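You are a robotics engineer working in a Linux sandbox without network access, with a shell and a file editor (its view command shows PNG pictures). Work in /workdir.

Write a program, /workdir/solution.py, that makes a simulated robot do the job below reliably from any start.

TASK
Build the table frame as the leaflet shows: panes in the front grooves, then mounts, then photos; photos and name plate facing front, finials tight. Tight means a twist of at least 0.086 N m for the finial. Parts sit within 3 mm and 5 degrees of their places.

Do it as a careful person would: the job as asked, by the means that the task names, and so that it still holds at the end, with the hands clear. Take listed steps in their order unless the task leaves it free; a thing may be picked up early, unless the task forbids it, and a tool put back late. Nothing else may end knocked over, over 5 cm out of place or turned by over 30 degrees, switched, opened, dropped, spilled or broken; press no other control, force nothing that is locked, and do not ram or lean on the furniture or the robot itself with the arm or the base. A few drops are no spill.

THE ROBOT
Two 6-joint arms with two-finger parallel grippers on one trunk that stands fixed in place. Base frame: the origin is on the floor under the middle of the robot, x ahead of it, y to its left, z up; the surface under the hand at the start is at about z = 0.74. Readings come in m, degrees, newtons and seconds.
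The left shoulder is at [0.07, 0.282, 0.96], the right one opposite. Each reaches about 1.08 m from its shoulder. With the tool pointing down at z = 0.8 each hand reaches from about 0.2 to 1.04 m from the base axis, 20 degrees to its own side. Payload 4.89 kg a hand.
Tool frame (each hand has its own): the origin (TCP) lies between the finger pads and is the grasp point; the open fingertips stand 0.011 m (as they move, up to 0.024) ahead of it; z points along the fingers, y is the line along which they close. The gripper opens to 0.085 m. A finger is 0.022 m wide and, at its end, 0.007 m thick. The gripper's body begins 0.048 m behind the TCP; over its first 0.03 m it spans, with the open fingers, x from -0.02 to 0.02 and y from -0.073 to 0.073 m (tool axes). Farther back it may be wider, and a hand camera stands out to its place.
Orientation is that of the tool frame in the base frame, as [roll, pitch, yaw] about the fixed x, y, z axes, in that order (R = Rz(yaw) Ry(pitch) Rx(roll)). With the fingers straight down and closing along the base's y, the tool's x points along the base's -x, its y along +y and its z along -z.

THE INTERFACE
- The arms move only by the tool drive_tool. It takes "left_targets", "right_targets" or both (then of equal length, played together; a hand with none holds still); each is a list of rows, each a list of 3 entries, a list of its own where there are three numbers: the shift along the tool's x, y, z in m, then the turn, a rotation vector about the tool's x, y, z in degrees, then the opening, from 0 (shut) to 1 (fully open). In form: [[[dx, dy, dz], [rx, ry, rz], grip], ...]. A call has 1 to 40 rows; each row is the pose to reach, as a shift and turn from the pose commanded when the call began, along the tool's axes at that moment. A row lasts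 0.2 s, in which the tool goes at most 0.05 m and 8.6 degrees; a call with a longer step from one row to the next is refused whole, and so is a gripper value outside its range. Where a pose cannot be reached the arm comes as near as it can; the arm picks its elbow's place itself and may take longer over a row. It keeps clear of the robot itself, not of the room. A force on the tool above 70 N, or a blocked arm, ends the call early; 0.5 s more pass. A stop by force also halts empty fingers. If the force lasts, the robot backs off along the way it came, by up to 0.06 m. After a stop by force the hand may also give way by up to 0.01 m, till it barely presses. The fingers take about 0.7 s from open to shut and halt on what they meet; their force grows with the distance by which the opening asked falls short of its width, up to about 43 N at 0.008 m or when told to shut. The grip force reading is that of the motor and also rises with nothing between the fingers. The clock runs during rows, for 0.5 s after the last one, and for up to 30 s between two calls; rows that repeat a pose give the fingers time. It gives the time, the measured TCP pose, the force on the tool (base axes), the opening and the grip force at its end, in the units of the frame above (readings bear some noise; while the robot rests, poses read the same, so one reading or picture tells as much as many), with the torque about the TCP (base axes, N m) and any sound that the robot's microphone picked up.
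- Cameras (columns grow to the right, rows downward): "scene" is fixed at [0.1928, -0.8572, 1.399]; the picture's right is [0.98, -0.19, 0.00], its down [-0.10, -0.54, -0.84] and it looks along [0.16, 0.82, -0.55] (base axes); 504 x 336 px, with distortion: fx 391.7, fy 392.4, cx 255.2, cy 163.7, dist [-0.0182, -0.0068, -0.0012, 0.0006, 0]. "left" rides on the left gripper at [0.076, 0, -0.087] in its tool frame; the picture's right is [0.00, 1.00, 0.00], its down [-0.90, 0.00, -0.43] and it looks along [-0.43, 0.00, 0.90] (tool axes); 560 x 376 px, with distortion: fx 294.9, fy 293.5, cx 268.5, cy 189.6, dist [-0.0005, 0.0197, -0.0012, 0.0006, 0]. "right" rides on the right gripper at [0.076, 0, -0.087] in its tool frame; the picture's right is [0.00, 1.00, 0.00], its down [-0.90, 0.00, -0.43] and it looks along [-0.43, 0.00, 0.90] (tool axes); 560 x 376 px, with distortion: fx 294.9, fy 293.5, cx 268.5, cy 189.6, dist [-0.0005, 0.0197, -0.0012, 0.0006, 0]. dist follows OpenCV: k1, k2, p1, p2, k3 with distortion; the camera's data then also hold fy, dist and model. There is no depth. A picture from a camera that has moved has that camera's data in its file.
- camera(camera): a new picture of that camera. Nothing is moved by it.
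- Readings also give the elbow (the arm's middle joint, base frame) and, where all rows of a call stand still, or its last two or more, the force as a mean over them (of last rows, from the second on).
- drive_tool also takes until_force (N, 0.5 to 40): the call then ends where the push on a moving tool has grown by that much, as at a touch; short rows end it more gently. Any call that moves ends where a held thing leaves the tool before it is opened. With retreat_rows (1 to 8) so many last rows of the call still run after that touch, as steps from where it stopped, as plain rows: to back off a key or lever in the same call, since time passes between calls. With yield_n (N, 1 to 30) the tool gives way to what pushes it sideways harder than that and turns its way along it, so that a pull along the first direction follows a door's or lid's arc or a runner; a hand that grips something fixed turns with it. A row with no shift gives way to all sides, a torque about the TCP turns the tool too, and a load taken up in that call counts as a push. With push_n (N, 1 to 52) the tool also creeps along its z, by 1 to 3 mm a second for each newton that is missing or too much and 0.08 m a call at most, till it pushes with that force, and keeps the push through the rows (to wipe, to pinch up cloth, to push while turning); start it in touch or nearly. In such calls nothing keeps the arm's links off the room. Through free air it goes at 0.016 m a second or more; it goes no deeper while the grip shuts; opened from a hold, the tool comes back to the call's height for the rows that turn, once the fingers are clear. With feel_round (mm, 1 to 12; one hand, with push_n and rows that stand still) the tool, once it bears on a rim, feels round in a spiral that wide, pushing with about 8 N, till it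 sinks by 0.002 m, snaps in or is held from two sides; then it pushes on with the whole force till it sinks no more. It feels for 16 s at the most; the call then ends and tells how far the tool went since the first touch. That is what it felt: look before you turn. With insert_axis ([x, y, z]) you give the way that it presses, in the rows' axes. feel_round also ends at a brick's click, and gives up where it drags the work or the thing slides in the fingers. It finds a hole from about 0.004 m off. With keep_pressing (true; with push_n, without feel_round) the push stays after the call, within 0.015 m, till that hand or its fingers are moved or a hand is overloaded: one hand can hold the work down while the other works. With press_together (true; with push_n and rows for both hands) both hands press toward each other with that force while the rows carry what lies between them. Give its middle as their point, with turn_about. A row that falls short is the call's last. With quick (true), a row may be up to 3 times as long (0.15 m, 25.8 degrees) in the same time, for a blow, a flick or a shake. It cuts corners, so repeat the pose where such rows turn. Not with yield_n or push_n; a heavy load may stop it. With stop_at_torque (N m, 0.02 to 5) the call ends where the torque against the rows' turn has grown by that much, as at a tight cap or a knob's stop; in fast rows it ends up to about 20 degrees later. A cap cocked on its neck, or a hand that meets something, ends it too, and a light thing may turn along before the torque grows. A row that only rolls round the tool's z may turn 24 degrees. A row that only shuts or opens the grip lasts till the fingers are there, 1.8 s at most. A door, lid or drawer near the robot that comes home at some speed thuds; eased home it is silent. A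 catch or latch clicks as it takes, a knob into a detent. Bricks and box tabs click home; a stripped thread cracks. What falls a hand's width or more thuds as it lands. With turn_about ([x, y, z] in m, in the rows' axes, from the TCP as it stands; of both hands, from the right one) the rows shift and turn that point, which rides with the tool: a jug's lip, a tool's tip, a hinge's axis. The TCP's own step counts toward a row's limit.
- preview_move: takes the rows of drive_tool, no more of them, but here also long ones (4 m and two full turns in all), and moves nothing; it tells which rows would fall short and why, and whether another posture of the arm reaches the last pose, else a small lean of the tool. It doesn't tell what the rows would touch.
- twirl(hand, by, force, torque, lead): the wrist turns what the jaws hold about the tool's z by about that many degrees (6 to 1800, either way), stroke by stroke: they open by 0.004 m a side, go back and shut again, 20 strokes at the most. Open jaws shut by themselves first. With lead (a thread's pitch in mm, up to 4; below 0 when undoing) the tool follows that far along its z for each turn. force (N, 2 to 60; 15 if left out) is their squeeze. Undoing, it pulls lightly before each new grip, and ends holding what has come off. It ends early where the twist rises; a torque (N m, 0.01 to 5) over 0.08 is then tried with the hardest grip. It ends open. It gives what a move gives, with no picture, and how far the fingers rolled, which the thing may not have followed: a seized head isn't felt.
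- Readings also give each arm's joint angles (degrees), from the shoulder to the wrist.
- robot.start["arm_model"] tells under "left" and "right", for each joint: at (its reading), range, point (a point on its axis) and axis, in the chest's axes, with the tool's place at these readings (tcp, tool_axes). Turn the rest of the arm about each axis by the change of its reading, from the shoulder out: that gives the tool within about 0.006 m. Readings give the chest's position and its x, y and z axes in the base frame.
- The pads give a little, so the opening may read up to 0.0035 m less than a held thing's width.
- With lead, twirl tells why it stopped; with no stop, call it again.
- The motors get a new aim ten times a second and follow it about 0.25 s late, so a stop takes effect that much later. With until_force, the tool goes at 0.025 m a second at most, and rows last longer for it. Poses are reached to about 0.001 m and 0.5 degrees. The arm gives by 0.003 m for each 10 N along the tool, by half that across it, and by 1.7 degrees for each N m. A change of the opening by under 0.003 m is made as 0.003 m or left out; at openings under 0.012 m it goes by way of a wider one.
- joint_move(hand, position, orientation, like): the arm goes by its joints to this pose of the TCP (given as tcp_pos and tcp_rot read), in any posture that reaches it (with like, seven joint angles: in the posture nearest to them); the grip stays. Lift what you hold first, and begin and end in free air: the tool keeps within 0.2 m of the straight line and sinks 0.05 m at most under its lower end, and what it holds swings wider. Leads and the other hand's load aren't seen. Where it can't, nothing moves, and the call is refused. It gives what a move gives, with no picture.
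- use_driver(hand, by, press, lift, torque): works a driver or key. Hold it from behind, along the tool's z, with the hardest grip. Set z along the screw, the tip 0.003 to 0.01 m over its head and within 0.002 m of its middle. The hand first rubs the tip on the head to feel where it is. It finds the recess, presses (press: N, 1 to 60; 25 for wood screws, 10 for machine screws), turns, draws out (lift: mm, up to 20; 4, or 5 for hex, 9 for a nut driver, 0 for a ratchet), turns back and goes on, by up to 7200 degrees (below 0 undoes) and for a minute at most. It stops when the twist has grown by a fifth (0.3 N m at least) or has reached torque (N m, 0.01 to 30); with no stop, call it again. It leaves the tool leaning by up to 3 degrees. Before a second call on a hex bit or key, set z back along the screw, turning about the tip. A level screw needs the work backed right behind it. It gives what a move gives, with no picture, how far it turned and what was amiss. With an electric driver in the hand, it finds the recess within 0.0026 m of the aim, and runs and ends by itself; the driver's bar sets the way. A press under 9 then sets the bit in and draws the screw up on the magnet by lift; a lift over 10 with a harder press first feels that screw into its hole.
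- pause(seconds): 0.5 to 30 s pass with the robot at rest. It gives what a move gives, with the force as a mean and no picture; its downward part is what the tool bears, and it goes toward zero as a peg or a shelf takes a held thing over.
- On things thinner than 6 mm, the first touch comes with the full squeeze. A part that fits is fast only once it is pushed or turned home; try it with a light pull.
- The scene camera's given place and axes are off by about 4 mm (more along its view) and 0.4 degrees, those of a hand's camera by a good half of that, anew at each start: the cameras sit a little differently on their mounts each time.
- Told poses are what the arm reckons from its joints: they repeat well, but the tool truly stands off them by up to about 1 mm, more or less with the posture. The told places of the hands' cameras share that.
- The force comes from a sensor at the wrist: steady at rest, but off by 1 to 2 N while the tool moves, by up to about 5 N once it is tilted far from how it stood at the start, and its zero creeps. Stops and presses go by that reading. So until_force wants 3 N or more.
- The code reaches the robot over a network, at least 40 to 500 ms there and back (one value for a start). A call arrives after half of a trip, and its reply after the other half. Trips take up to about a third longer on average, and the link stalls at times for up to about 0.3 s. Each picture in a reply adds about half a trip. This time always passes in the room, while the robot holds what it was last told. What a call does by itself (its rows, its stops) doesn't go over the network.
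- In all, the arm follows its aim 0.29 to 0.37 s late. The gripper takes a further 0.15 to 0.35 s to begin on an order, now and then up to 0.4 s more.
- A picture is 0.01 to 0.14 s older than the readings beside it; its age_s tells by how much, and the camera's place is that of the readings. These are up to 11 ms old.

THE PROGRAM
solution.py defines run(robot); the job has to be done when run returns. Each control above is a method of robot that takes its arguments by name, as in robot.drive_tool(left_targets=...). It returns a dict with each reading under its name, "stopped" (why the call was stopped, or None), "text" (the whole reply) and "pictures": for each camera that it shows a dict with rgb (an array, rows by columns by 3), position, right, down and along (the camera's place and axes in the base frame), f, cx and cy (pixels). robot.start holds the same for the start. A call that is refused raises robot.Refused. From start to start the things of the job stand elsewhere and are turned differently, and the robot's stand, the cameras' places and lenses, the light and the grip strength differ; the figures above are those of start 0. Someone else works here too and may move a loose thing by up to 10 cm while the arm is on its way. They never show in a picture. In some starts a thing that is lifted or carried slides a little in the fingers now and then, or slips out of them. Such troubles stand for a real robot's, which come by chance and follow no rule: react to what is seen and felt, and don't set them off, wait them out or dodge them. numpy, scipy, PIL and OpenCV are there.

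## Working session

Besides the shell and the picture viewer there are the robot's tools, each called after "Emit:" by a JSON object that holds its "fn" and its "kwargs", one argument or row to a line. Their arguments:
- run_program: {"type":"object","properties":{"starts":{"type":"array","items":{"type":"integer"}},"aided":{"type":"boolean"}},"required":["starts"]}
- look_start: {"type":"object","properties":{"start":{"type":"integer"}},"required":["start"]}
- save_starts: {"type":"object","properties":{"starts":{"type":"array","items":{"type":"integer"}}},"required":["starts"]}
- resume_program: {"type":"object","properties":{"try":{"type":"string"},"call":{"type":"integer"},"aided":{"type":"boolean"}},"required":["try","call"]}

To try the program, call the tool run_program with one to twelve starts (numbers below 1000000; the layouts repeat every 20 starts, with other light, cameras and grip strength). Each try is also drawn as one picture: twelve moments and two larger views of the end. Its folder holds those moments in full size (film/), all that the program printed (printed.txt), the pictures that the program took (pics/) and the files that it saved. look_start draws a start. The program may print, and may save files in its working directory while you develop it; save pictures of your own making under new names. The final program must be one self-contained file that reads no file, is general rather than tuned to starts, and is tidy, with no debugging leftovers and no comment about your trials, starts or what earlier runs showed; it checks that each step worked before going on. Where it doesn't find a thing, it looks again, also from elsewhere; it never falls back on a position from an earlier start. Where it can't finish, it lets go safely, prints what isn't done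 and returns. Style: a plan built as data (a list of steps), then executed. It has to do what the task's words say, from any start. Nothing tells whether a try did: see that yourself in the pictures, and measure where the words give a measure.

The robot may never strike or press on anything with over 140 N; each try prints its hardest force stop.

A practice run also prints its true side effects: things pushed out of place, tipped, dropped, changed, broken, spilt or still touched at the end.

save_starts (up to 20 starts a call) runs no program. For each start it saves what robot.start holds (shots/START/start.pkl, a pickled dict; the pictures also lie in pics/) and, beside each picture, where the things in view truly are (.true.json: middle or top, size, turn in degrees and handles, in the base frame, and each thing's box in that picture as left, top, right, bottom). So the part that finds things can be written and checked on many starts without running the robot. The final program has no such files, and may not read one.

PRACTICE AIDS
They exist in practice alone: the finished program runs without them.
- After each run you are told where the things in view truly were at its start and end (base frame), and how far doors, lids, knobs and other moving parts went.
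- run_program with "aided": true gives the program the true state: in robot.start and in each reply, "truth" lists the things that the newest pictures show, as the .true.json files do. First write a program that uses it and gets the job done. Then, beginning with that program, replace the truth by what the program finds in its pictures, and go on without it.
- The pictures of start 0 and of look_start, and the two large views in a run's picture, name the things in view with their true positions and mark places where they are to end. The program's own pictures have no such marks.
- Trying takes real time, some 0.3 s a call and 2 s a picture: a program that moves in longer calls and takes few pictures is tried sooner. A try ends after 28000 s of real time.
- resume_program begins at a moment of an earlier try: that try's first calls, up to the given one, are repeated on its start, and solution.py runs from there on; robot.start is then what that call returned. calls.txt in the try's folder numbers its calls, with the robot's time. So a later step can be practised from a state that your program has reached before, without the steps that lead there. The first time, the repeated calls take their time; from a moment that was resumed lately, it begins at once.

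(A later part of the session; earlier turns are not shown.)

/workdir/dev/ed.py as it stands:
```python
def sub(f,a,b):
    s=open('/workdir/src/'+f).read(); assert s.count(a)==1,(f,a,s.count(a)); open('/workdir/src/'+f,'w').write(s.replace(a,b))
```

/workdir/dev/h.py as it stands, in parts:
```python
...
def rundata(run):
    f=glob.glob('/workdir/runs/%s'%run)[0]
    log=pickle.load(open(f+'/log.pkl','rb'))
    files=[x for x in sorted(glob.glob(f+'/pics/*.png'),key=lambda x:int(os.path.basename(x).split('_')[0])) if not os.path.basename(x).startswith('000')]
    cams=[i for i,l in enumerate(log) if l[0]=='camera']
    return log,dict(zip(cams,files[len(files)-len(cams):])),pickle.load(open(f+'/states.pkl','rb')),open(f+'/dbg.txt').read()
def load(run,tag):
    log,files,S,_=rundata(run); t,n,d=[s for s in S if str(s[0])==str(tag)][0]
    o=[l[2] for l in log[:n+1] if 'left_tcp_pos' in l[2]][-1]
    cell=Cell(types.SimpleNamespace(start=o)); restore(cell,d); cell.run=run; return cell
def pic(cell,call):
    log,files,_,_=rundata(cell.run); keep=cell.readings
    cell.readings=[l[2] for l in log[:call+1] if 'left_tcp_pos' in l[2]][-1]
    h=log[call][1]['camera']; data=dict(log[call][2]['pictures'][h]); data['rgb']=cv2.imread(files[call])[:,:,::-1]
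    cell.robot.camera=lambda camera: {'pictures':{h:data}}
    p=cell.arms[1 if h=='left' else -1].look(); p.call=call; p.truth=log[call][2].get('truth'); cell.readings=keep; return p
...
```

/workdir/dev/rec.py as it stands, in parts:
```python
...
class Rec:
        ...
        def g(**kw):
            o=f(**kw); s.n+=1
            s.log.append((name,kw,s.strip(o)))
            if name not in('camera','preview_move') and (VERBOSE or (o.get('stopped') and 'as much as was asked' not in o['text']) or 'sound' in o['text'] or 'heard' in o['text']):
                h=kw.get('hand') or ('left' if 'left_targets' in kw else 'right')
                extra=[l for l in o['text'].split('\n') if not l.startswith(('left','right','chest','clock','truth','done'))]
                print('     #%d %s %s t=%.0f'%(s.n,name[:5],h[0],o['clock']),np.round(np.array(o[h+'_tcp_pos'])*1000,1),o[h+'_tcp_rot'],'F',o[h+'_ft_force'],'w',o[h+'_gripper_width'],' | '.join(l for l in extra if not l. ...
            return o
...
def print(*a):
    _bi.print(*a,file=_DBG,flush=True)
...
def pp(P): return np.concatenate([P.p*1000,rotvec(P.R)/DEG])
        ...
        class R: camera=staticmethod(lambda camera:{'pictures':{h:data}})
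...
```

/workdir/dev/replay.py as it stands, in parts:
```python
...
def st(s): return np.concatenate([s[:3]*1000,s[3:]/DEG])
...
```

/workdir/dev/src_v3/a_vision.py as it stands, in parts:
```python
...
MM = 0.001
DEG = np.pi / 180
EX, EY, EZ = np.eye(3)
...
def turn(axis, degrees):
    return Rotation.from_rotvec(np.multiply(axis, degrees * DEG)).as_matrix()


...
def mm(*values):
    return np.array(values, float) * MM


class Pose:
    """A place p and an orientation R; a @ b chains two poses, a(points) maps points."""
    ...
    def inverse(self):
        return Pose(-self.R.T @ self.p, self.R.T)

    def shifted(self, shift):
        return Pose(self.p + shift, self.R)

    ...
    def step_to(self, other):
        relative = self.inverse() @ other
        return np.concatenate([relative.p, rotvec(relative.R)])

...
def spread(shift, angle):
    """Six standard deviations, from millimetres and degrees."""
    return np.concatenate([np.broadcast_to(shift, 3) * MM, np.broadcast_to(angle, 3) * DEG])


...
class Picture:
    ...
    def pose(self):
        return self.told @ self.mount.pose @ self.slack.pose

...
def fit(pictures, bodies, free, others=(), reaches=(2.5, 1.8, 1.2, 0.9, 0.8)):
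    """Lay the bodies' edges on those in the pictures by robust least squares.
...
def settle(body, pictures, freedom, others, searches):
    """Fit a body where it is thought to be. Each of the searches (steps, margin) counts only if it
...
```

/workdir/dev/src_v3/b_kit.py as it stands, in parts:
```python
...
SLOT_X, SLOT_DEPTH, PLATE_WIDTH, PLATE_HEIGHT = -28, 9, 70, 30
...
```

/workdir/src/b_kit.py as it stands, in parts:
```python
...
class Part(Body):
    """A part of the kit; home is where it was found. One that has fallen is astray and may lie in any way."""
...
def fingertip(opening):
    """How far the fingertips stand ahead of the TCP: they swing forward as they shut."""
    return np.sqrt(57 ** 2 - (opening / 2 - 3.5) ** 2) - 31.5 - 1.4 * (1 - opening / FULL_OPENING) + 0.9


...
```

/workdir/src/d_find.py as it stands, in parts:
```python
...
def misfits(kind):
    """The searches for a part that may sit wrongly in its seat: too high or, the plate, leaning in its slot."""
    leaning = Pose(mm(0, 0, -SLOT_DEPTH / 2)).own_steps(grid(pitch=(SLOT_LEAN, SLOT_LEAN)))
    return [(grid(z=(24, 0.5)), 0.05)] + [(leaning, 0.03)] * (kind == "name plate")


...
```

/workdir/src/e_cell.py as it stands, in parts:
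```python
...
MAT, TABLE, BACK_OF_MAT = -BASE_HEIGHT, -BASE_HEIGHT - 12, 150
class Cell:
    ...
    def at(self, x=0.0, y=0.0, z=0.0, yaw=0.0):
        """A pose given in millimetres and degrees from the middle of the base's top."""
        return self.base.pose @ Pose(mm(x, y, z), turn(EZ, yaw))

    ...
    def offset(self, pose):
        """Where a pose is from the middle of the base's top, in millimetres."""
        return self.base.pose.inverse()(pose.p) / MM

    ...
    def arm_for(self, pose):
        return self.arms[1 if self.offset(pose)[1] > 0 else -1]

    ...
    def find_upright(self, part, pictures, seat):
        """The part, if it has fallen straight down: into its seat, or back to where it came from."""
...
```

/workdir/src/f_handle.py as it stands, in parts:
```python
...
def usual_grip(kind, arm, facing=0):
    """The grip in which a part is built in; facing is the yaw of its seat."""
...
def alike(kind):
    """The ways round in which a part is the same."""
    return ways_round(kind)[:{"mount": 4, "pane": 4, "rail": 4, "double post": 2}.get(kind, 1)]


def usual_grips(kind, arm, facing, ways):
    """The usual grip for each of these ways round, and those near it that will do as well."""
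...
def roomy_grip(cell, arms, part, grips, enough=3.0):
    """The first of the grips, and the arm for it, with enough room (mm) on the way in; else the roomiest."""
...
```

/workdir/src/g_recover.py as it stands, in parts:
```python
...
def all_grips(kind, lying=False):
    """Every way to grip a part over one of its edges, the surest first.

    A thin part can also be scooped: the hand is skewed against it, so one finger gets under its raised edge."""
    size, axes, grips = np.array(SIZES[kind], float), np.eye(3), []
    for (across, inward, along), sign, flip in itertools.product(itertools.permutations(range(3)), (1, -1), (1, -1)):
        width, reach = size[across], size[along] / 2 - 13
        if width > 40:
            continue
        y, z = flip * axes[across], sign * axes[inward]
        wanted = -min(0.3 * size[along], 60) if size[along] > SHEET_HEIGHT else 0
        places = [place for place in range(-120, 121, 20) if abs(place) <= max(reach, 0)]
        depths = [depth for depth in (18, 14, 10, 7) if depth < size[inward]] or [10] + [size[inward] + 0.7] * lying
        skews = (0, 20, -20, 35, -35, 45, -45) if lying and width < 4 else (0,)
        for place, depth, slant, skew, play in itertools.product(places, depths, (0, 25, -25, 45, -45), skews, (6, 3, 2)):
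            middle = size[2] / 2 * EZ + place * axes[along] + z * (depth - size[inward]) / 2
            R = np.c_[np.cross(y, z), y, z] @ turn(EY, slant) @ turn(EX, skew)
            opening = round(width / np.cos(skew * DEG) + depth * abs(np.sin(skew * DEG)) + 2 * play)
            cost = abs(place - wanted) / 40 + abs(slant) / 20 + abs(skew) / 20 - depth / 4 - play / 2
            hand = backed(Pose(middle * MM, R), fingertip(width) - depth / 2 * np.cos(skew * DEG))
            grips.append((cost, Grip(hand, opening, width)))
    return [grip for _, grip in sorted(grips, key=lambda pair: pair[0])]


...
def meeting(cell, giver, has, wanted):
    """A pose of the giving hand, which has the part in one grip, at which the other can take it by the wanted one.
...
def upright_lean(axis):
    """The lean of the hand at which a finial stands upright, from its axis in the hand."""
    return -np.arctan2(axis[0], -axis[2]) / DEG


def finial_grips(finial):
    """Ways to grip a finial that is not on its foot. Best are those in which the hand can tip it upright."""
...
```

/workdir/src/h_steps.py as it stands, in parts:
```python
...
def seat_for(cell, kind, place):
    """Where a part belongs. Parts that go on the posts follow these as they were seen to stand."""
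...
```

```bash
cd /workdir && cat dev/h.py dev/t40.py dev/rec.py dev/e9.py; cat dev/m.py
```

```text
exec(open('/workdir/dev/replay.py').read())
import types
REC=types.SimpleNamespace(n=0)
_src=open('/workdir/dev/rec.py').read()
exec(_src[_src.index('def _U('):_src.index('def snapshot')]); exec(_src[_src.index('def restore'):_src.index('_seek=')])
@functools.lru_cache(2)
def rundata(run):
    f=glob.glob('/workdir/runs/%s'%run)[0]
    log=pickle.load(open(f+'/log.pkl','rb'))
    files=[x for x in sorted(glob.glob(f+'/pics/*.png'),key=lambda x:int(os.path.basename(x).split('_')[0])) if not os.path.basename(x).startswith('000')]
    cams=[i for i,l in enumerate(log) if l[0]=='camera']
    return log,dict(zip(cams,files[len(files)-len(cams):])),pickle.load(open(f+'/states.pkl','rb')),open(f+'/dbg.txt').read()
def load(run,tag):
    log,files,S,_=rundata(run); t,n,d=[s for s in S if str(s[0])==str(tag)][0]
    o=[l[2] for l in log[:n+1] if 'left_tcp_pos' in l[2]][-1]
    cell=Cell(types.SimpleNamespace(start=o)); restore(cell,d); cell.run=run; return cell
def pic(cell,call):
    log,files,_,_=rundata(cell.run); keep=cell.readings
    cell.readings=[l[2] for l in log[:call+1] if 'left_tcp_pos' in l[2]][-1]
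    h=log[call][1]['camera']; data=dict(log[call][2]['pictures'][h]); data['rgb']=cv2.imread(files[call])[:,:,::-1]
    cell.robot.camera=lambda camera: {'pictures':{h:data}}
    p=cell.arms[1 if h=='left' else -1].look(); p.call=call; p.truth=log[call][2].get('truth'); cell.readings=keep; return p
def first(cell):
    log,files,S,_=rundata(cell.run); return [pic(cell,c) for c in sorted(files) if c<=S[0][1]][1:]
exec(open('/workdir/dev/h.py').read())
import re
ims=[]
for run in sys.argv[1:]:
    log,files,S,dbg=rundata(run)
    m=re.findall(r'confirm name plate (\S+) \[(.*?)\] (\d+)',dbg)
    if not m: continue
    call=int(m[0][2]); cell=load(run,17)
    cs=[c for c in sorted(files) if c<=call][-2:]
    ps=[pic(cell,c) for c in cs]
    fit(ps,cell.frame,{p.slack:spread(0.7,0.08) for p in ps},[],reaches=(2,1.2,0.9))
    seat=seat_for(cell,'name plate',0); out=[]
    for lean in (-8,-4,0,4,8):
        part=Part('name plate',seat@Pose(mm(0,0,4.5),turn(EY,lean))@Pose(mm(0,0,-4.5)))
        sh=fit(ps,[part],{part:spread([0.5,0.5,0.3],[0.3,3,0.7])},cell.frame,reaches=(1.2,0.9,0.8))[part]
        out.append((sh,st(seat.step_to(part.pose)),part))
    print(run,m[0][0],[(round(s,2),round(t[4],1)) for s,t,_ in out], max(out,key=lambda o:o[0])[1])
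    b=max(out,key=lambda o:o[0])[2]
    ims+=[around(p,b.middle,[b],r=70,z=3,others=cell.frame) for p in ps]
sheet(ims[:8],'a',4)


import pickle as _pk, time as _tm, base64 as _b64
class Rec:
    def __init__(s, r):
        global REC
        REC=s; s.r=r; s.start=r.start; s.Refused=r.Refused; s.log=[('start',{},s.strip(r.start))]; s.t0=_tm.time(); s.n=0; s.fits=[]; s.states=[]
    def strip(s,o):
        o=dict(o); o['pictures']={c:{k:v for k,v in p.items() if k!='rgb'} for c,p in o.get('pictures',{}).items()}; return o
    def __getattr__(s,name):
        f=getattr(s.r,name)
        def g(**kw):
            o=f(**kw); s.n+=1
            s.log.append((name,kw,s.strip(o)))
            if name not in('camera','preview_move') and (VERBOSE or (o.get('stopped') and 'as much as was asked' not in o['text']) or 'sound' in o['text'] or 'heard' in o['text']):
                h=kw.get('hand') or ('left' if 'left_targets' in kw else 'right')
                extra=[l for l in o['text'].split('\n') if not l.startswith(('left','right','chest','clock','truth','done'))]
                print('     #%d %s %s t=%.0f'%(s.n,name[:5],h[0],o['clock']),np.round(np.array(o[h+'_tcp_pos'])*1000,1),o[h+'_tcp_rot'],'F',o[h+'_ft_force'],'w',o[h+'_gripper_width'],' | '.join(l for l in extra if not l.startswith(('hardest press','stops so far','strokes'))).replace('; the commanded pose is now the measured one','')[:300])
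            return o
        return g
    def save(s):
        _pk.dump(s.log,open('log.pkl','wb')); _pk.dump(s.fits,open('fits.pkl','wb')); _pk.dump(s.states,open('states.pkl','wb'))
VERBOSE=False
import builtins as _bi
_DBG=open('dbg.txt','w')
def print(*a):
    _bi.print(*a,file=_DBG,flush=True)
np.set_printoptions(precision=2, suppress=True, linewidth=200)
np.set_printoptions(legacy='1.25') if np.__version__[0]=='2' else 0
def st(s): return np.concatenate([s[:3]*1000,s[3:]/DEG])
def pp(P): return np.concatenate([P.p*1000,rotvec(P.R)/DEG])
_look=Arm.look
def _look2(self):
    p=_look(self); p.call=REC.n; return p
Arm.look=_look2
_fit=fit
def fit(pictures,bodies,free,*a,**k):
    r=_fit(pictures,bodies,free,*a,**k)
    REC.fits.append((REC.n,[(p.call,p.pose.p,p.pose.R) for p in pictures if p.told.p[2]<5],[(b.name,b.pose.p,b.pose.R,r[b]) for b in bodies if b.name!='pads']))
    return r
def _P(P): return (P.p.tolist(),P.R.tolist())
def _B(b): return (b.name,_P(b.pose),_P(b.home),b.astray)
def _U(t):
    b=Part(t[0],Pose(*t[1])); b.home=Pose(*t[2]); b.astray=t[3]; return b
def snapshot(cell,tag):
    REC.states.append((tag,REC.n,dict(base=_P(cell.base.pose),loose=[_B(b) for b in cell.loose],fallen=[_B(b) for b in cell.fallen],built={tuple(k):_B(b) for k,b in cell.built.items()},
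        fixtures=[(b.shape.blocks.tolist(),_P(b.pose)) for b in cell.fixtures],
        arms={s:(_P(a.mount.pose),_P(a.aim),a.opening,a.load and (_B(a.load),_P(a.held),a.least_width)) for s,a in cell.arms.items()})))
    REC.save()
def old_first(cell,run):
    import glob,os
    f='/workdir/runs/'+run; log=_pk.load(open(f+'/log.pkl','rb')); n=_pk.load(open(f+'/states.pkl','rb'))[0][1]
    files=[x for x in sorted(glob.glob(f+'/pics/*.png'),key=lambda x:int(os.path.basename(x).split('_')[0])) if not os.path.basename(x).startswith('000')]
    out=[]
    for i,x in zip([i for i,l in enumerate(log) if l[0]=='camera'],files):
        if i>n: break
        h=log[i][1]['camera']; data=dict(log[i][2]['pictures'][h]); data['rgb']=cv2.imread(x)[:,:,::-1]
        keep=cell.readings,cell.robot; cell.readings=log[i-1][2]
        class R: camera=staticmethod(lambda camera:{'pictures':{h:data}})
        cell.robot=R; out.append(cell.arms[1 if h=='left' else -1].look()); cell.readings,cell.robot=keep
    return out[1:]
def restore(cell,d):
    cell.base=Body('base',base_shape(),Pose(*d['base'])); cell.loose=[_U(t) for t in d['loose']]; cell.fallen=[_U(t) for t in d['fallen']]; cell.built={k:_U(t) for k,t in d['built'].items()}
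    cell.fixtures=[]
    for blocks,P in d['fixtures']:
        sh=Shape(); sh.blocks=np.array(blocks); cell.fixtures.append(Body('fixture',sh,Pose(*P)))
    for s,(m,aim,o,load) in d['arms'].items():
        a=cell.arms[s]; a.mount.pose=Pose(*m); a.aim=Pose(*aim); a.opening=o
        if load: a.load=_U(load[0]); a.held=Pose(*load[1]); a.least_width=load[2]
    if cell.fixtures: cell.fixtures[0].shape=jig_shape()
    if globals().get('RUN'): cell.first_pictures=old_first(cell,RUN)
_seek=Cell.seek
def _seek2(self,part,seat=None):
    snapshot(self,'seek%d'%REC.n); return _seek(self,part,seat)
Cell.seek=_seek2
import traceback
_call=Arm.call
FUSE=[None]
def _call2(self,control,**kw):
    key=self.name+'_targets'
    if FUSE[0] is not None and self.load and self.opening==0 and key in kw:
        rows=kw[key]
        if FUSE[0]<len(rows):
            k=int(FUSE[0]); FUSE[0]=None
            rows=[r if i<k else [r[0],r[1],min(1,(self.width+7)/85)] for i,r in enumerate(rows[:k+4])]
            rows+=[rows[-1]]*2
            self.cell.readings=self.cell.robot.drive_tool(**{key:rows})
            print('  DROP',self.load.name,self.cell.offset(self.load_pose))
            self.aim=self.tool; self.cell.lose(self.load,self.load_pose); raise Trouble('dropped')
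        FUSE[0]-=len(rows)
    return _call(self,control,**kw)
Arm.call=_call2
def run(robot):
    r=Rec(robot); cell=Cell(r); rng=np.random.default_rng(int(np.asarray(robot.start['pictures']['left']['rgb'],np.int64).sum())+SEED)
    try:
        if STATE: restore(cell,STATE)
        else: cell.survey(); snapshot(cell,'survey')
        for i,step in enumerate(PLAN):
            if (step.kind,step.place) in cell.built or i in SKIP: continue
            FUSE[0]=int(rng.integers(2,9) if rng.random()<0.7 else rng.integers(8,20)) if rng.random()<RATE(i) and not cell.fallen else None
            print('STEP',i,step.kind,step.place,FUSE,r.n)
            try:
                part,seat=perform(cell,step)
                part.pose=Pose([*part.pose.p[:2],seat.p[2]],seat.R); cell.built[step.kind,step.place]=part; cell.failed_grips.clear()
            except Missing as e:
                print('  GAVE UP',e); FUSE[0]=None
                if i<4: break
                stand_back(cell); put_down(cell); cell.fallen.clear()
                for p in cell.loose:
                    if p.astray and p.name!='finial': cell.fixtures.append(p)
                cell.loose=[p for p in cell.loose if not p.astray]
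                for p in cell.fixtures:
                    if not len(p.shape.blocks): p.shape.blocks=np.zeros((1,2,3))
            snapshot(cell,i)
        stand_back(cell)
    except Exception: print(traceback.format_exc())
    finally: r.save()
import sys,glob,os,pickle,cv2,numpy as np
run=sys.argv[1]; out=sys.argv[2]; calls=sys.argv[3:]
f='/workdir/runs/'+run
log=pickle.load(open(f+'/log.pkl','rb'))
files=[x for x in sorted(glob.glob(f+'/pics/*.png'),key=lambda x:int(os.path.basename(x).split('_')[0])) if not os.path.basename(x).startswith('000')]
cams=[i for i,l in enumerate(log) if l[0]=='camera']; F=dict(zip(cams,files[len(files)-len(cams):]))
ims=[]
for c in calls:
    crop=None
    if ':' in c: c,*crop=c.split(':'); crop=list(map(int,crop))
    c=min(F,key=lambda k:abs(k-int(c))); im=cv2.imread(F[c])
    if crop: x,y,r=crop; im=im[max(y-r*2//3,0):y+r*2//3,max(x-r,0):x+r]
    im=cv2.resize(im,(560,376),interpolation=cv2.INTER_CUBIC); cv2.putText(im,str(c),(5,20),0,0.7,(0,255,255),2); ims.append(im)
n=3 if len(ims)>4 else 2
while len(ims)%n: ims.append(ims[0]*0)
cv2.imwrite(out,np.vstack([np.hstack(ims[i:i+n]) for i in range(0,len(ims),n)]))
```

```bash
cd /workdir && for s in 120 121 124; do echo == $s; grep -nE "UNDONE|Stopping|^[a-z ]+ [0-9]: " runs/018_start$s/dbg.txt; python3 -c "
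import pickle
S=pickle.load(open('runs/018_start$s/states.pkl','rb'))
print([(t,n) for t,n,d in S])"; done; tail -30 runs/018_start120/dbg.txt | cut -c1-200
```

```text
== 120
199:name plate 1: the name plate does not sit right
203:UNDONE []
[('survey', 50), (0, 77), (1, 104), (2, 130), (3, 155), (4, 180), (5, 206), (6, 232), (7, 256), (8, 279), (9, 305), (10, 328), (11, 354), (12, 380), (13, 405), (14, 431), (15, 460), (16, 502), (17, 543), ('seek580', 580), (18, 603)]
== 121
181:finial 4: the finial slipped out of the fingers
187:finial 4: the finial is no longer where it was
190:finial 4: the finial is no longer where it was
196:finial 4: the finial cannot be made out in the hand
198:finial 4: the finial cannot be made out in the hand
200:finial 4: the finial cannot be made out in the hand
205:finial 4: the finial is no longer where it was
208:finial 4: the finial is no longer where it was
211:finial 4: the finial is no longer where it was
214:finial 4: the finial is no longer where it was
217:finial 4: the finial is no longer where it was
220:finial 4: the finial is no longer where it was
221:Stopping: the finial could not be fitted in 12 attempts
233:UNDONE ['finial 4', 'name plate 1']
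[('survey', 50), (0, 74), (1, 99), (2, 125), (3, 149), (4, 175), (5, 201), (6, 227), (7, 250), (8, 275), (9, 301), (10, 324), (11, 349), (12, 377), (13, 401), (14, 442), (15, 484), (16, 510), ('seek526', 526), ('seek644', 644)]
== 124
116:pane 3: the pane slipped out of the fingers
157:finial 1: the fingers met something on the way to the finial
163:finial 1: the fingers met something on the way to the finial
169:finial 1: the fingers met something on the way to the finial
175:finial 1: the fingers met something on the way to the finial
184:finial 1: the finial slipped out of the fingers
192:finial 1: the fingers did not get hold of the finial
199:finial 1: the fingers did not get hold of the finial
206:finial 1: the fingers did not get hold of the finial
213:finial 1: the fingers did not get hold of the finial
221:finial 1: the fingers did not get hold of the finial
228:finial 1: the fingers did not get hold of the finial
236:finial 1: the fingers did not get hold of the finial
237:Stopping: the finial could not be fitted in 12 attempts
249:UNDONE ['finial 1', 'finial 3', 'finial 4', 'name plate 1']
[('survey', 50), (0, 77), (1, 101), (2, 125), (3, 154), (4, 182), (5, 207), (6, 234), (7, 257), (8, 283), (9, 306), (10, 329), (11, 353), ('seek367', 367), (12, 403), (13, 427), (14, 468), ('seek479', 479), ('seek501', 501), ('seek523', 523), ('seek545', 545), ('seek572', 572), ('seek605', 605), ('seek638', 638), ('seek671', 671), ('seek703', 703), ('seek737', 737), ('seek771', 771)]
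  stand -75.19956296455919 -55 [ -0.11   0.    19.75 142.61  -0.   109.83] [-115.   -136.12   -2.88]
  stood [-114.27 -119.38  -12.68] [-0.4 -1.1  3.6]
  inspect finial 0.68 [-114.62 -123.87  -14.49] [ -3.59   0.35  -3.25  15.97 -15.72 -88.91]
  room 3.0 right [   0.      0.     15.21  127.28 -127.28   -0.  ] (34, 21) [ 0.  0. -1.]
  take finial 20.1 [-0.07 -0.3   0.18 -0.3   0.1   0.1 ] [ 0.  -0.7  0.9] 23.4
  watch 0.66 [-0.09  0.05  0.2  -0.21 -0.01  0.  ] 20.1 530
  steady 0 False [ 0.48 -0.5   0.44  0.28 -0.29 -0.08]
  on stud [-0.05 -0.6   5.94  0.28 -0.19 -0.08]
  twirl [ -0.08  -0.19   2.9    1.57  -0.31 179.99] None
  twirl [  0.05   0.52   5.1   -0.16  -1.25 179.9 ] None
     #538 twirl r t=1640 [ 462.3 -202.6  953.5] [179.5, 0.0, -175.3] F [-0.8, -0.2, -0.1] w 0.0313 fingers rolled: 308.0 | stopped: the twist at the wrist rose to the torque asked for
  twirl [ 0.05  0.62  5.5  -0.19  0.18 85.2 ] the twist at the wrist rose to the torque asked for
  confirm finial 0.87 [-0.18 -0.4   0.04  0.12 -0.01 -0.03] 543 1649.1
STEP name plate 0 543
  inspect name plate 0.81 [-162.59    0.43  -29.97] [ 0.45  0.72 -0.1  -0.   -0.   -0.34]
  room 3.0 right [ -6.24   0.    31.45   0.   158.     0.  ] (85, 70) [ 0.37 -0.   -0.93]
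  take name plate 70.0 [-0.24 -0.55 -0.31 -0.09 -0.1  -0.23] [ 0.  -1.   0.6] 23.0
  watch 0.92 [-0.09  0.06  0.28 -0.02 -0.81  0.03] 70.0 556
  steady 2 False [-0.28  0.06  0.02 -0.19 -0.16 -0.31]
  probe (0, 0) True [-0.19  0.06  8.92 -0.19 -0.16 -0.31] [-1.1 -0.6  0.8]
  watch 0.95 [-0.19  0.06  0.17  0.08 -0.4  -0.04] 70.0 565
  steady 0 False [ 0.16 -0.09 -0.17  0.15 -0.08  0.16]
  probe (0, 0) False [ 0.05 -0.19  2.33  0.15 -0.08  0.16] [-0.7 -0.1  0.3]
  lower [-0.05 -0.05  0.13  0.05 -0.08  0.13] [-0.1 -0.2  0.8]
  confirm name plate 0.57 [ 0.38  0.03  3.52  0.05  0.15 -0.09] 576 1702.7
name plate 1: the name plate does not sit right
  VIEWS 'name plate' [582, 584, 586, 588, 590, 593, 595, 597, 599, 601, 603]
  guess 0.61 [ 0.68 -0.19  1.19  0.37 -1.94  0.03]
  sought name plate [-27.32  -0.19  -7.81] [ 0.37 -1.94  0.03] True
UNDONE []
```

```bash
cd /workdir && cat dev/replay.py | head -40; cat > dev/t43.py <<'E'
exec(open('/workdir/dev/h.py').read())
import re,time
for run in sys.argv[1:]:
    log,files,S,dbg=rundata(run)
    m=re.findall(r'confirm name plate (\S+) \[(.*?)\] (\d+)',dbg)
    if not m: continue
    call=int(m[0][2]); cell=load(run,17)
    cs=[c for c in sorted(files) if c<=call][-2:]
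    ps=[pic(cell,c) for c in cs]
    fit(ps,cell.frame,{p.slack:spread(0.7,0.08) for p in ps},[],reaches=(2,1.2,0.9))
    seat=seat_for(cell,'name plate',0)
    part=Part('name plate',seat)
    share = settle(part, ps, spread(1, [0.5, 0.5, 1.5]), cell.frame, misfits(part.name))
    print(run,m[0][0],round(share,2),st(seat.step_to(part.pose)))
    if run=='018_start120':
        ps=[pic(cell,c) for c in [582, 584, 586, 588, 590, 593, 595, 597, 599, 601, 603]]
        fit(ps, cell.frame, {p.slack: spread(0.5, 0.05) for p in ps})
        part=Part('name plate',seat); part.home=[p for p in cell.loose if p.name=='name plate'][0].pose
        f=cell.find_upright(part,ps,seat); print(f and st(seat.step_to(f.pose)))
E
python3 dev/t43.py 018_start120 018_start122 018_start123 018_start125 018_start126 015_start100 015_start101 015_start103 015_start104 015_start105 015_start106 015_start107 015_start109 2>&1 | tail -20
```

```text
import sys; sys.path.insert(0,'/workdir/dev')
import pickle,glob,os,time,json
for _f in sorted(glob.glob('/workdir/src/[a-y]_*.py')):
    exec(compile(open(_f).read(),_f,'exec'))
np.set_printoptions(precision=2, suppress=True, linewidth=170)
def st(s): return np.concatenate([s[:3]*1000,s[3:]/DEG])
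def pp(P): return np.concatenate([P.p*1000,rotvec(P.R)/DEG])
class _C: pass
def loadlog(folder):
    """returns log, list of pictures (with .arm, .call, .tool, .truth), cell"""
    folder=glob.glob('/workdir/runs/%s'%folder)[0]
    log=pickle.load(open(folder+'/log.pkl','rb'))
    files=[f for f in sorted(glob.glob(folder+'/pics/*.png'),key=lambda f:int(os.path.basename(f).split('_')[0])) if not os.path.basename(f).startswith('000')]
    files=files[len(files)-sum(l[0]=='camera' for l in log):]
    cell=_C(); cell.readings=log[0][2]; cell.robot=_C(); cell.arms={1:Arm(cell,'left'),-1:Arm(cell,'right')}
    pics=[]; k=0
    for i,(name,kw,o) in enumerate(log):
        if name=='camera':
            h=kw['camera']; f=files[k]; k+=1; assert h in f,(h,f)
            if h=='scene': continue
            data=dict(o['pictures'][h]); data['rgb']=cv2.imread(f)[:,:,::-1]
            cell.robot.camera=lambda camera: {**cell.readings,'pictures':{h:data}}
            arm=cell.arms[1 if h=='left' else -1]
            p=arm.look(); p.arm=arm; p.call=i; p.tool=arm.tool; p.other_tool=arm.other.tool; p.truth=o.get('truth'); p.file=f; pics.append(p)
        elif 'left_tcp_pos' in o: cell.readings=o
    return log,pics,cell
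def draw(p,bodies,z=2,others=(),crop=None):
    im=cv2.resize(p.rgb[:,:,::-1].astype(np.uint8),None,fx=z,fy=z,interpolation=cv2.INTER_CUBIC)
    for b in bodies:
        pts,n=p.edge_samples(b,[*bodies,*others])
        if not len(pts): continue
        uv=p.project(b.pose(pts)); off,s_=p.nearest_edges(uv,n,0.8)
        for (u,v),o,s in zip((uv+.5)*z-.5,off,s_):
            cv2.circle(im,(int(round(u*8)),int(round(v*8))),8,(0,255,0) if abs(o)<0.9 and s>0.5 else (0,0,255),-1,cv2.LINE_AA,3)
    if crop is not None: im=im[int(crop[1]*z):int(crop[3]*z),int(crop[0]*z):int(crop[2]*z)]
    return im
def around(p,point,bodies=(),r=40,z=5,others=()):
    u,v=np.rint(p.project(np.array(point))).astype(int); u=np.clip(u,r,p.size[0]-r); v=np.clip(v,r,p.size[1]-r)
    return draw(p,list(bodies),z,others,(u-r,v-r,u+r,v+r))
def sheet(ims,out='a',cols=2):
018_start120 0.57 0.8 [-0.75 -0.52 -0.24 -0.03  9.2   0.13]
  guess 0.84 [-1.11 -0.38 -0.34  0.31  9.63 -0.06]
[-1.11 -0.38 -0.34  0.31  9.63 -0.06]
018_start122 0.77 0.77 [-0.02  0.01 -0.59 -0.05  0.04  0.24]
018_start123 0.77 0.77 [ 0.58 -0.1  -0.49  0.31  0.2   0.03]
018_start125 0.68 0.68 [-0.07 -0.03  1.12  0.43 -0.12  0.5 ]
018_start126 0.74 0.74 [-0.44  0.33  0.58  0.27 -0.08 -0.17]
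015_start100 0.78 0.78 [-0.11  0.43  0.13  0.02 -0.4  -0.43]
Traceback (most recent call last):
  File "/workdir/dev/t43.py", line 4, in <module>
    log,files,S,dbg=rundata(run)
                    ~~~~~~~^^^^^
  File "<string>", line 9, in rundata
FileNotFoundError: [Errno 2] No such file or directory: '/workdir/runs/015_start101/log.pkl'
```

```bash
cd /workdir && sed -n 150,240p runs/018_start124/dbg.txt | cut -c1-220 | head -70; cat dev/t42.py
```

```text
  twirl [-0.11 -0.51  2.9  -0.3   0.   -0.6 ] None
     #463 twirl l t=1109 [461.5   0.9 955.1] [-179.8, -0.2, 168.3] F [0.1, 0.1, -0.4] w 0.0308 fingers rolled: 317.0 | stopped: the twist at the wrist rose to the torque asked for
  twirl [  0.19  -0.21   3.1    0.54   0.08 -78.3 ] the twist at the wrist rose to the torque asked for
  confirm finial 0.8 [-0.2  -0.05  0.42 -0.22 -0.18  0.08] 468 1117.6
STEP finial 0 468
  inspect finial 0.9 [-155.23  204.71  -19.1 ] [-0.13  0.55 -0.08 -0.68  0.   -0.  ]
  room 3.0 left [ -20.24   -2.44    9.12 -140.8    11.81  -89.7 ] (34, 21) [-0.42 -0.05 -0.91]
finial 1: the fingers met something on the way to the finial
  VIEWS 'finial' [481, 483, 485, 487, 489, 491]
  guess 0.84 [ 0.51 -0.52  0.04 -0.15 -0.15  0.37]
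  sought finial [-155.    204.25  -19.61] [-17.07  88.7   17.68] False
  inspect finial 0.88 [-155.34  204.64  -19.11] [-0.5   0.49 -0.16 -0.44  0.15 -0.36]
  room 3.0 left [ -19.36   -1.34    5.01 -132.95   13.43 -102.01] (34, 21) [-0.26 -0.03 -0.97]
finial 1: the fingers met something on the way to the finial
  VIEWS 'finial' [503, 505, 507, 509, 511, 513]
  guess 0.89 [ 0.91 -0.47  0.1   0.48 -0.09  0.35]
  sought finial [-155.06  204.24  -20.02] [-17.06  88.77  17.63] False
  inspect finial 0.87 [-155.32  204.56  -19.03] [-0.99  0.4  -0.12 -0.19  0.08 -0.35]
  room 3.0 left [ -20.24   -2.44    9.12 -140.8    11.81  -89.7 ] (34, 21) [-0.42 -0.05 -0.91]
finial 1: the fingers met something on the way to the finial
  VIEWS 'finial' [525, 527, 529, 531, 533, 535]
  guess 0.88 [ 0.67 -0.41  0.1   0.1  -0.58  0.58]
  sought finial [-155.08  204.21  -19.7 ] [-16.87  88.31  17.93] False
  inspect finial 0.87 [-155.22  204.52  -19.25] [-0.45  0.34 -0.01  0.17  0.58 -0.58]
  room 3.0 left [ -20.24   -2.44    9.12 -140.8    11.81  -89.7 ] (34, 21) [-0.42 -0.05 -0.91]
finial 1: the fingers met something on the way to the finial
  VIEWS 'finial' [547, 549, 551, 553, 555, 557]
  guess 0.91 [ 0.7  -0.42 -0.01  0.2  -0.29  0.37]
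  sought finial [-155.07  204.12  -19.95] [-16.79  88.6   17.45] False
  inspect finial 0.87 [-155.37  204.63  -19.06] [-0.88  0.58 -0.09 -0.52  0.29 -0.37]
  room 3.0 left [ -20.24   -2.44    9.12 -140.8    11.81  -89.7 ] (34, 21) [-0.42 -0.05 -0.91]
  take finial 20.0 [-0.94  1.26 -2.52 -0.55 -0.2   0.32] [ 0.  -1.8  5.9] 42.0
  stand -64.71474414509726 -64.71474414509726 [   1.45    0.     24.65 -152.05   -0.    -96.34] [-115.     82.91   -5.08]
     #567 drive l t=1321 [346.8  33.  887.1] [180.0, -64.7, -90.1] F [-1.4, 0.6, 1.7] w 0.0 heard: thud | stopped in row 6 (left hand): the held thing left the tool
finial 1: the finial slipped out of the fingers
  VIEWS 'finial' [574, 576, 578, 580, 582, 584, 587, 589, 591, 593, 595, 597]
  guess 0.09 [ 0.1  -0.34  0.35 -0.59 -0.17 -0.05]
  finials [(0.75, -163, -140, -14, 0), (0.74, -163, -80, -15, 0), (0.71, 0, 50, 156, 0), (0.58, -52, -12, -19, 89)]
  sought finial [-51.65 -11.75 -19.26] [-38.89  83.77  38.89] True
  room 3.0 right [-23.28   4.73 -13.52  35.55  50.72  42.56] (38, 21) [ 0.45  0.27 -0.85]
     #600 drive r t=1406 [397.2 -68.3 785.7] [159.8, 24.8, 169.6] F [-2.6, 1.8, -0.8] w 0.0 stopped in row 2 (right hand): the held thing left the tool
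  take finial 0.0 [ 0.83  0.6   0.   -0.12  0.13  0.24] [-2.6  1.8 -0.8] 31.3
finial 1: the fingers did not get hold of the finial
  VIEWS 'finial' [608, 610, 612, 614, 616, 619, 621, 623, 625, 627, 629]
  guess 0.1 [-0.35 -0.33  0.06  0.55  0.26 -0.04]
  finials [(0.72, -163, -140, -14, 0), (0.72, 0, 50, 156, 0), (0.68, -163, -80, -15, 0), (0.5, -51, 8, -19, 90)]
  sought finial [-51.42   7.68 -19.34] [-78.47  62.85  78.47] True
  room 2.0 left [-23.28  10.85   9.35  96.41  61.42  43.01] (38, 21) [ 0.46 -0.25 -0.85]
  take finial 0.0 [-1.12 -0.76 -5.41 -0.18 -0.15 -0.12] [-5.1  5.5 12.8] 32.2
finial 1: the fingers did not get hold of the finial
  VIEWS 'finial' [640, 642, 644, 646, 648, 651, 653, 655, 657, 659, 661]
  guess 0.1 [ 0.82  0.34 -0.   -0.32 -0.25  0.03]
  finials [(0.74, -163, -140, -15, 0), (0.72, 0, 50, 156, 0), (0.69, -163, -80, -15, 0), (0.53, -50, 6, -20, 89)]
  sought finial [-50.23   6.28 -19.58] [-74.89  65.48  74.89] True
  room 2.0 left [-23.28  12.9   -6.22  75.01  32.66  62.74] (38, 21) [ 0.44  0.29 -0.85]
  take finial 0.0 [-0.16 -0.73 -1.08  0.07 -0.15  0.11] [0.2 0.4 3.3] 31.4
finial 1: the fingers did not get hold of the finial
  VIEWS 'finial' [673, 675, 677, 679, 681, 684, 686, 688, 690, 692, 694]
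  guess 0.16 [ 0.33  0.09 17.61 -0.29  0.17  0.11]
  finials [(0.7, 0, 50, 156, 0), (0.7, -163, -80, -14, 0), (0.69, -163, -140, -14, 0), (0.49, -50, 24, -20, 89)]
  sought finial [-50.21  24.19 -19.76] [-76.68  64.18  76.68] True
  room 1.6 left [-23.28  10.85   9.35  96.41  61.42  43.01] (38, 21) [ 0.45 -0.27 -0.85]
  take finial 0.0 [ 0.74  0.7  -6.18  0.22 -0.18  0.1 ] [-6.6  4.5 15.2] 31.8
finial 1: the fingers did not get hold of the finial
  VIEWS 'finial' [705, 707, 709, 711, 713, 715, 718, 720, 722, 724, 726, 728]
  guess 0.1 [ 0.4   0.07 -0.03  0.52  0.14 -0.05]
  finials [(0.73, -163, -140, -14, 0), (0.73, 0, 50, 156, 0), (0.7, -163, -80, -15, 0), (0.51, -50, 24, -20, 89)]
  sought finial [-50.47  23.56 -19.68] [-74.91  65.47  74.91] True
  room 1.9 left [-23.28  12.9   -6.22  75.01  32.66  62.74] (38, 21) [ 0.44  0.29 -0.85]
     #732 drive l t=1769 [399.7 -34.6 786.9] [160.0, 24.8, 172.8] F [0.5, 1.4, 2.3] w 0.0 stopped in row 1 (left hand): the held thing left the tool
exec(open('/workdir/dev/h.py').read())
import re
# finial poses in the inspect pictures; plate lean in confirm and seek
for run in sys.argv[1:]:
    log,files,S,dbg=rundata(run); cell=load(run,13); out=[]
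    cams=sorted(files)
    ms=re.findall(r'inspect finial (\S+) \[(.*?)\]',dbg)
    start=[s[1] for s in S if s[0]==13][0]
    low=[c for c in cams if c>start and abs(log[c][2]['pictures'][log[c][1]['camera']]['position'][2]-0.937)<0.012 and log[c][1]['camera']!='scene']
    pairs=[(a,b) for a,b in zip(low,low[1:]) if b-a==2]
    for (a,b),m in zip(pairs,ms):
        x,y,z=map(float,m[1].split()); ps=[pic(cell,a),pic(cell,b)]
        sh,f=settle_finial(ps,cell.at(x,y,MAT).p); out.append((m[0],round(float(sh),2),int(f.pose.tilt)))
    print(run,len(pairs),len(ms),out)
```

```bash
cd /workdir && cat > dev/t44.py <<'E'
exec(open('/workdir/dev/h.py').read())
import time
for run,tag,poses in (('018_start124','seek479',[(-155.07,204.12,-19.5,(-16.79,88.6,17.45))]),('018_start124','seek605',[(-51.65,-11.75,-19.26,(-38.89,83.77,38.89)),(-50.21,24.19,-19.76,(-76.68,64.18,76.68))]),('018_start121','seek526',[(-120,-100,-19.7,(0,180,0))])):
    cell=load(run,tag)
    for x,y,z,rv in poses:
        f=Part('finial',Pose(cell.at(x,y,z).p,Rotation.from_rotvec(np.array(rv)*DEG).as_matrix()))
        cell.failed_grips=[]
        print('axis',f.pose.R[:,2])
        for k in range(3):
            t=time.time(); g=finial_grips(f); t1=time.time()
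            arm=cell.arm_for(f.pose)
            try:
                a,grip=roomy_grip(cell,[arm,arm.other],f,g)
            except Missing as e: print(e, time.time()-t); break
            hand=f.pose@grip.hand; ax=f.pose.R[:,2]@hand.R
            print('   n',len(g),'t',round(t1-t,1),round(time.time()-t1,1),'axis in hand',ax,'lean',round(upright_lean(ax)),'mid',hand.inverse()(f.pose(mm(0,0,-2.7)))/MM, 'tip',fingertip(21), 'hand y',hand.R[:,1])
            cell.failed_grips.append(hand)
E
python3 dev/t44.py
```

```text
axis [0.93 0.37 0.  ]
  room 3.0 left [-17.89   0.32  -1.84 133.11  13.03 101.52] (39, 21) [-0.21 -0.16 -0.97]
   n 732 t 0.1 0.1 axis in hand [ 0.93  0.26 -0.25] lean -75 mid [ 3.86  0.   17.5 ] tip 24.91442484786498 hand y [ 0.6 -0.8 -0. ]
  room 3.0 left [-17.91   0.12  -2.61 119.48  15.34 118.78] (39, 21) [ 0.  0. -1.]
   n 732 t 0.1 0.1 axis in hand [ 0.97  0.26 -0.  ] lean -90 mid [ 0.    0.   17.91] tip 24.91442484786498 hand y [ 0.6 -0.8 -0. ]
  room 3.0 left [-17.91   0.12  -2.61 127.41  -0.41 126.78] (27, 21) [ 0.  0. -1.]
   n 732 t 0.1 0.1 axis in hand [ 1. -0. -0.] lean -90 mid [ 0.    0.   17.91] tip 24.91442484786498 hand y [ 0.37 -0.93 -0.  ]
axis [0.65 0.76 0.  ]
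  room 3.0 right [ -16.4    11.59  -14.29  -58.32   58.31 -140.78] (45, 21) [ 0.7   0.06 -0.71]
   n 732 t 0.1 7.8 axis in hand [ 0.5  -0.71  0.5 ] lean -135 mid [ 0.   -0.   23.19] tip 24.91442484786498 hand y [ 0.08 -1.   -0.  ]
  room 3.0 right [ -16.4    17.66  -12.9   -53.33   74.33 -128.74] (45, 21) [ 0.7  -0.13 -0.71]
   n 732 t 0.1 8.6 axis in hand [ 0.35 -0.87  0.35] lean -135 mid [ 2.83 -0.   26.01] tip 24.91442484786498 hand y [-0.18 -0.98 -0.  ]
  room 3.0 right [-17.91   6.22  -8.92  38.26  70.88  29.36] (45, 21) [ 0.26  0.02 -0.97]
   n 732 t 0.1 8.5 axis in hand [-0.68  0.71  0.18] lean 105 mid [-3.86  0.   19.58] tip 24.91442484786498 hand y [-0.08  1.    0.  ]
axis [-0.18  0.98  0.  ]
  room 3.0 left [-16.4   19.7    2.58 -35.38 111.28 -85.38] (43, 21) [ 0.7  -0.06 -0.71]
   n 732 t 0.1 7.5 axis in hand [-0.18 -0.97 -0.18] lean 45 mid [ 2.83  0.   26.01] tip 24.91442484786498 hand y [-0.08 -1.    0.  ]
  room 1.8 left [ -16.4    20.39   -2.7   -41.78  100.84 -100.84] (32, 21) [ 0.7   0.12 -0.71]
   n 732 t 0.1 15.7 axis in hand [ 0. -1. -0.] lean -45 mid [ 2.83  0.   26.01] tip 24.91442484786498 hand y [ 0.18 -0.98 -0.  ]
  room 0.6 left [-18.23  12.07   0.54  92.18  45.07  58.72] (37, 21) [ 0.42 -0.04 -0.91]
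   n 732 t 0.1 17.8 axis in hand [ 0.23  0.97 -0.11] lean -65 mid [-3.63  0.   21.8 ] tip 24.91442484786498 hand y [ 0.08  1.   -0.  ]
axis [ 0.  0. -1.]
  room 3.0 right [  7.57   0.   -18.94   0.   -25.     0.  ] (33, 21) [ 0.42  0.   -0.91]
   n 1008 t 0.1 0.0 axis in hand [0.42 0.   0.91] lean -155 mid [ 0.    0.   17.91] tip 24.91442484786498 hand y [0. 1. 0.]
  room 3.0 right [  7.31  -1.96 -18.94  -3.27 -24.86 -14.76] (33, 21) [ 0.41  0.11 -0.91]
   n 1008 t 0.1 0.0 axis in hand [ 0.42 -0.    0.91] lean -155 mid [ 0.    0.   17.91] tip 24.91442484786498 hand y [-0.26  0.97  0.  ]
  room 3.0 left [  6.56  -3.79 -18.94  -6.54 -24.42 -29.52] (33, 21) [ 0.37  0.21 -0.91]
   n 1008 t 0.1 0.0 axis in hand [ 0.42 -0.    0.91] lean -155 mid [ 0.    0.   17.91] tip 24.91442484786498 hand y [-0.5   0.87  0.  ]
```

```bash
cd /workdir && cat dev/slips.py; python3 dev/slips.py 2>&1 | tail -40
```

```text
import pickle,glob,sys,numpy as np
np.set_printoptions(precision=1,suppress=True,linewidth=200)
for f in sorted(glob.glob('/workdir/runs/%s*/log.pkl'%(sys.argv[1] if len(sys.argv)>1 else ''))):
    log=pickle.load(open(f,'rb'))
    if f<'/workdir/runs/007': continue
    for i,(name,kw,o) in enumerate(log):
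        if 'left the tool' in (o.get('stopped') or '') or 'left the tool' in o.get('text',''):
            h='left' if '(left hand)' in o['text'] else 'right'
            # find the grip
            j=i
            while j>0:
                n,k,oo=log[j]
                if n=='drive_tool' and h+'_targets' in k and k[h+'_targets'][0][2]>0: break
                j-=1
            g=[l for l in log[j+1:i+1] if l[0]=='drive_tool' and h+'_targets' in l[1]]
            if not g: continue
            p0=np.array(g[0][2][h+'_tcp_pos']); p1=np.array(o[h+'_tcp_pos'])
            print(f.split('/')[-2],i,h,'w',g[0][2][h+'_gripper_width'],'from',p0*1000,'moved',(p1-p0)*1000,'dt',round(o['clock']-g[0][2]['clock'],1),'calls',len(g),o['stopped'][:20], 'thud' in o['text'])
011_start0 356 left w 0.0022 from [302.1 315.5 887.9] moved [ 151.5 -467.5  188.5] dt 6.7 calls 3 stopped in row 20 (l True
011_start4 406 left w 0.0203 from [294.3  43.4 782.2] moved [ 0.3  0.  70. ] dt 1.8 calls 2 stopped in row 6 (le False
011_start5 149 right w 0.0029 from [ 416.6 -421.7  880.2] moved [ 0.3 -0.3 29.8] dt 1.5 calls 2 stopped in row 5 (ri False
011_start9 260 right w 0.0023 from [ 562.1 -290.7  886.6] moved [  0.    0.8 172.9] dt 3.0 calls 3 stopped in row 5 (ri False
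012_start2 99 left w 0.0224 from [417.2 149.3 892. ] moved [-0.4 -0.1 40.4] dt 1.9 calls 2 stopped in row 5 (le False
013_start10 382 left w 0.0024 from [561.3 195.2 886.7] moved [ 0.1  0.2 39.7] dt 1.9 calls 2 stopped in row 5 (le False
014_start17 257 right w 0.0032 from [ 416.4 -421.1  880.4] moved [-0.2 -0.1 39.2] dt 1.5 calls 2 stopped in row 5 (ri False
014_start17 603 right w 0.0099 from [447.6 -70.1 916.4] moved [-58.3 325.9 223.3] dt 52.0 calls 7 stopped in row 3 (ri True
014_start18 96 right w 0.0222 from [ 444.1 -188.5  936.6] moved [ 0.4 -0.2 35.9] dt 2.7 calls 2 stopped in row 8 (ri False
014_start18 202 left w 0.0199 from [ 268.4 -279.2  784.9] moved [-0.2  0.2 44.4] dt 3.1 calls 2 stopped in row 10 (l False
014_start18 255 left w 0.0226 from [354.9 460.2 767.8] moved [ 0.5  0.2 65.7] dt 3.9 calls 2 stopped in row 15 (l False
014_start18 518 left w 0.0023 from [562.2 194.8 887.4] moved [-0.4 -0.1 40.1] dt 1.8 calls 2 stopped in row 5 (le False
014_start19 662 right w 0.006 from [447.8 -73.3 921.7] moved [ -0.9   0.2 193.9] dt 5.9 calls 3 stopped in row 4 (ri False
014_start2 98 right w 0.0228 from [ 439.2 -239.7  936.9] moved [ 23.4 140.  214.2] dt 13.3 calls 3 stopped in row 29 (r True
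014_start2 258 left w 0.0228 from [317.3 149.5 892.3] moved [-0.4  0.3 39.8] dt 1.8 calls 2 stopped in row 5 (le False
015_start104 426 left w 0.0264 from [380.7 -12.4 779.5] moved [ -0.3  -0.2 236.7] dt 7.8 calls 3 stopped in row 5 (le True
015_start104 583 left w 0.0217 from [328.3  59.8 782.3] moved [-0.4  0.1 36.4] dt 1.6 calls 2 stopped in row 5 (le False
018_start121 521 right w 0.0204 from [ 288.2 -211.   779.4] moved [59.3 40.4 74.6] dt 9.7 calls 4 stopped in row 3 (ri False
018_start122 429 left w 0.0024 from [562.  264.7 887. ] moved [-0.2  0.1 40.5] dt 1.4 calls 2 stopped in row 5 (le False
018_start122 552 right w 0.026 from [358.8 -99.7 778.5] moved [-0.6 -0.2 59.5] dt 2.2 calls 2 stopped in row 8 (ri False
018_start124 362 left w 0.0024 from [301.6 315.4 887.4] moved [-0.1 -0.2 39.6] dt 1.9 calls 2 stopped in row 6 (le False
018_start124 567 left w 0.02 from [316.2 154.6 785.7] moved [  30.6 -121.6  101.4] dt 12.6 calls 4 stopped in row 6 (le True
018_start124 600 right w 0.0 from [397.2 -68.3 785.7] moved [0. 0. 0.] dt 0.0 calls 1 stopped in row 2 (ri False
018_start124 732 left w 0.0 from [399.7 -34.6 786.9] moved [0. 0. 0.] dt 0.0 calls 1 stopped in row 1 (le False
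018_start124 800 left w 0.0 from [400.4 -18.3 784.5] moved [0. 0. 0.] dt 0.0 calls 1 stopped in row 2 (le False
018_start127 264 right w 0.0024 from [ 561.7 -290.3  886.7] moved [-60.9 145.1 210.9] dt 4.5 calls 3 stopped in row 10 (r True
```

```bash
cd /workdir && python3 - <<'E'
import sys; sys.path.insert(0,'dev')
from ed import sub
sub('src/g_recover.py',"        if width > 40:\n","        if width > PLATE_WIDTH:\n")
sub('dev/e9.py',"int(rng.integers(2,9) if rng.random()<0.7 else rng.integers(8,20))","int(rng.integers(2,9) if rng.random()<0.25 else rng.integers(8,26))")
E
cat > dev/t45.py <<'E'
exec(open('/workdir/dev/h.py').read())
import time
cell=load('018_start120',17)
cell.loose=[]
for x,y,yaw in ((-56,0,0),(-100,30,40),(-76,0,90),(-60,100,10)):
    for face in (90,-90):
        p=Part('name plate',Pose(R=turn(EZ,yaw)@turn(EY,face))); p.pose=p.pose.shifted(cell.at(x,y,MAT+1).p-p.middle)
        t=time.time(); arm=cell.arm_for(p.pose)
        try: a,g=roomy_grip(cell,[arm,arm.other],p,all_grips('name plate',lying=True))
        except Missing as e: print(e); continue
        print(x,y,yaw,face,round(time.time()-t,1),'tips',cell.offset(p.pose@g.hand@Pose(mm(0,0,fingertip(g.width)))))
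        own=usual_grip('name plate',a); has=g._replace(opening=0)
        direct=[q for q in usual_grips('name plate',a.other,0,alike('name plate')) if meeting(cell,a,has,q)]
        t=time.time()
        r=next((q for q in all_grips('name plate') if meeting(cell,a.other,q,own) and meeting(cell,a,has,q)),None)
        print('   direct',len(direct),'round',r and (pp(r.hand),r[1:]),round(time.time()-t,1))
E
python3 dev/t45.py
```

```text
the name plate lies where the fingers cannot get at it
the name plate lies where the fingers cannot get at it
  room 2.7 left [-22.62   0.    15.    69.28  69.28  69.28] (42, np.float64(30.0)) [ 0.  0. -1.]
-100 30 40 90 0.8 tips [-100.    30.   -30.7]
   direct 0 round None 7.8
  room 2.7 right [ 22.62   0.    15.    69.28 -69.28 -69.28] (42, np.float64(30.0)) [-0. -0. -1.]
-100 30 40 -90 0.8 tips [-100.    30.   -30.7]
   direct 2 round None 7.2
  room 2.7 right [-22.62  20.    15.    69.28  69.28  69.28] (42, np.float64(30.0)) [ 0.  0. -1.]
-76 0 90 90 1.0 tips [-96.   -0.  -30.7]
   direct 0 round (array([  0.  , -31.3 ,  -2.3 , -35.18, -35.18, -84.92]), (14, np.float64(2.0))) 1.0
  room 2.7 left [ 22.62  20.    15.   -69.28 -69.28  69.28] (42, np.float64(30.0)) [-0. -0. -1.]
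-76 0 90 -90 1.0 tips [-96.   -0.  -30.7]
   direct 2 round (array([  0.  , -31.3 ,  -2.3 , -35.18, -35.18, -84.92]), (14, np.float64(2.0))) 1.0
the name plate lies where the fingers cannot get at it
the name plate lies where the fingers cannot get at itTraceback (most recent call last):
  File "<stdin>", line 3, in <module>
  File "/workdir/dev/ed.py", line 2, in sub
    s=open('/workdir/src/'+f).read(); assert s.count(a)==1,(f,a,s.count(a)); open('/workdir/src/'+f,'w').write(s.replace(a,b))
      ~~~~^^^^^^^^^^^^^^^^^^^
FileNotFoundError: [Errno 2] No such file or directory: '/workdir/src/src/g_recover.py'
```

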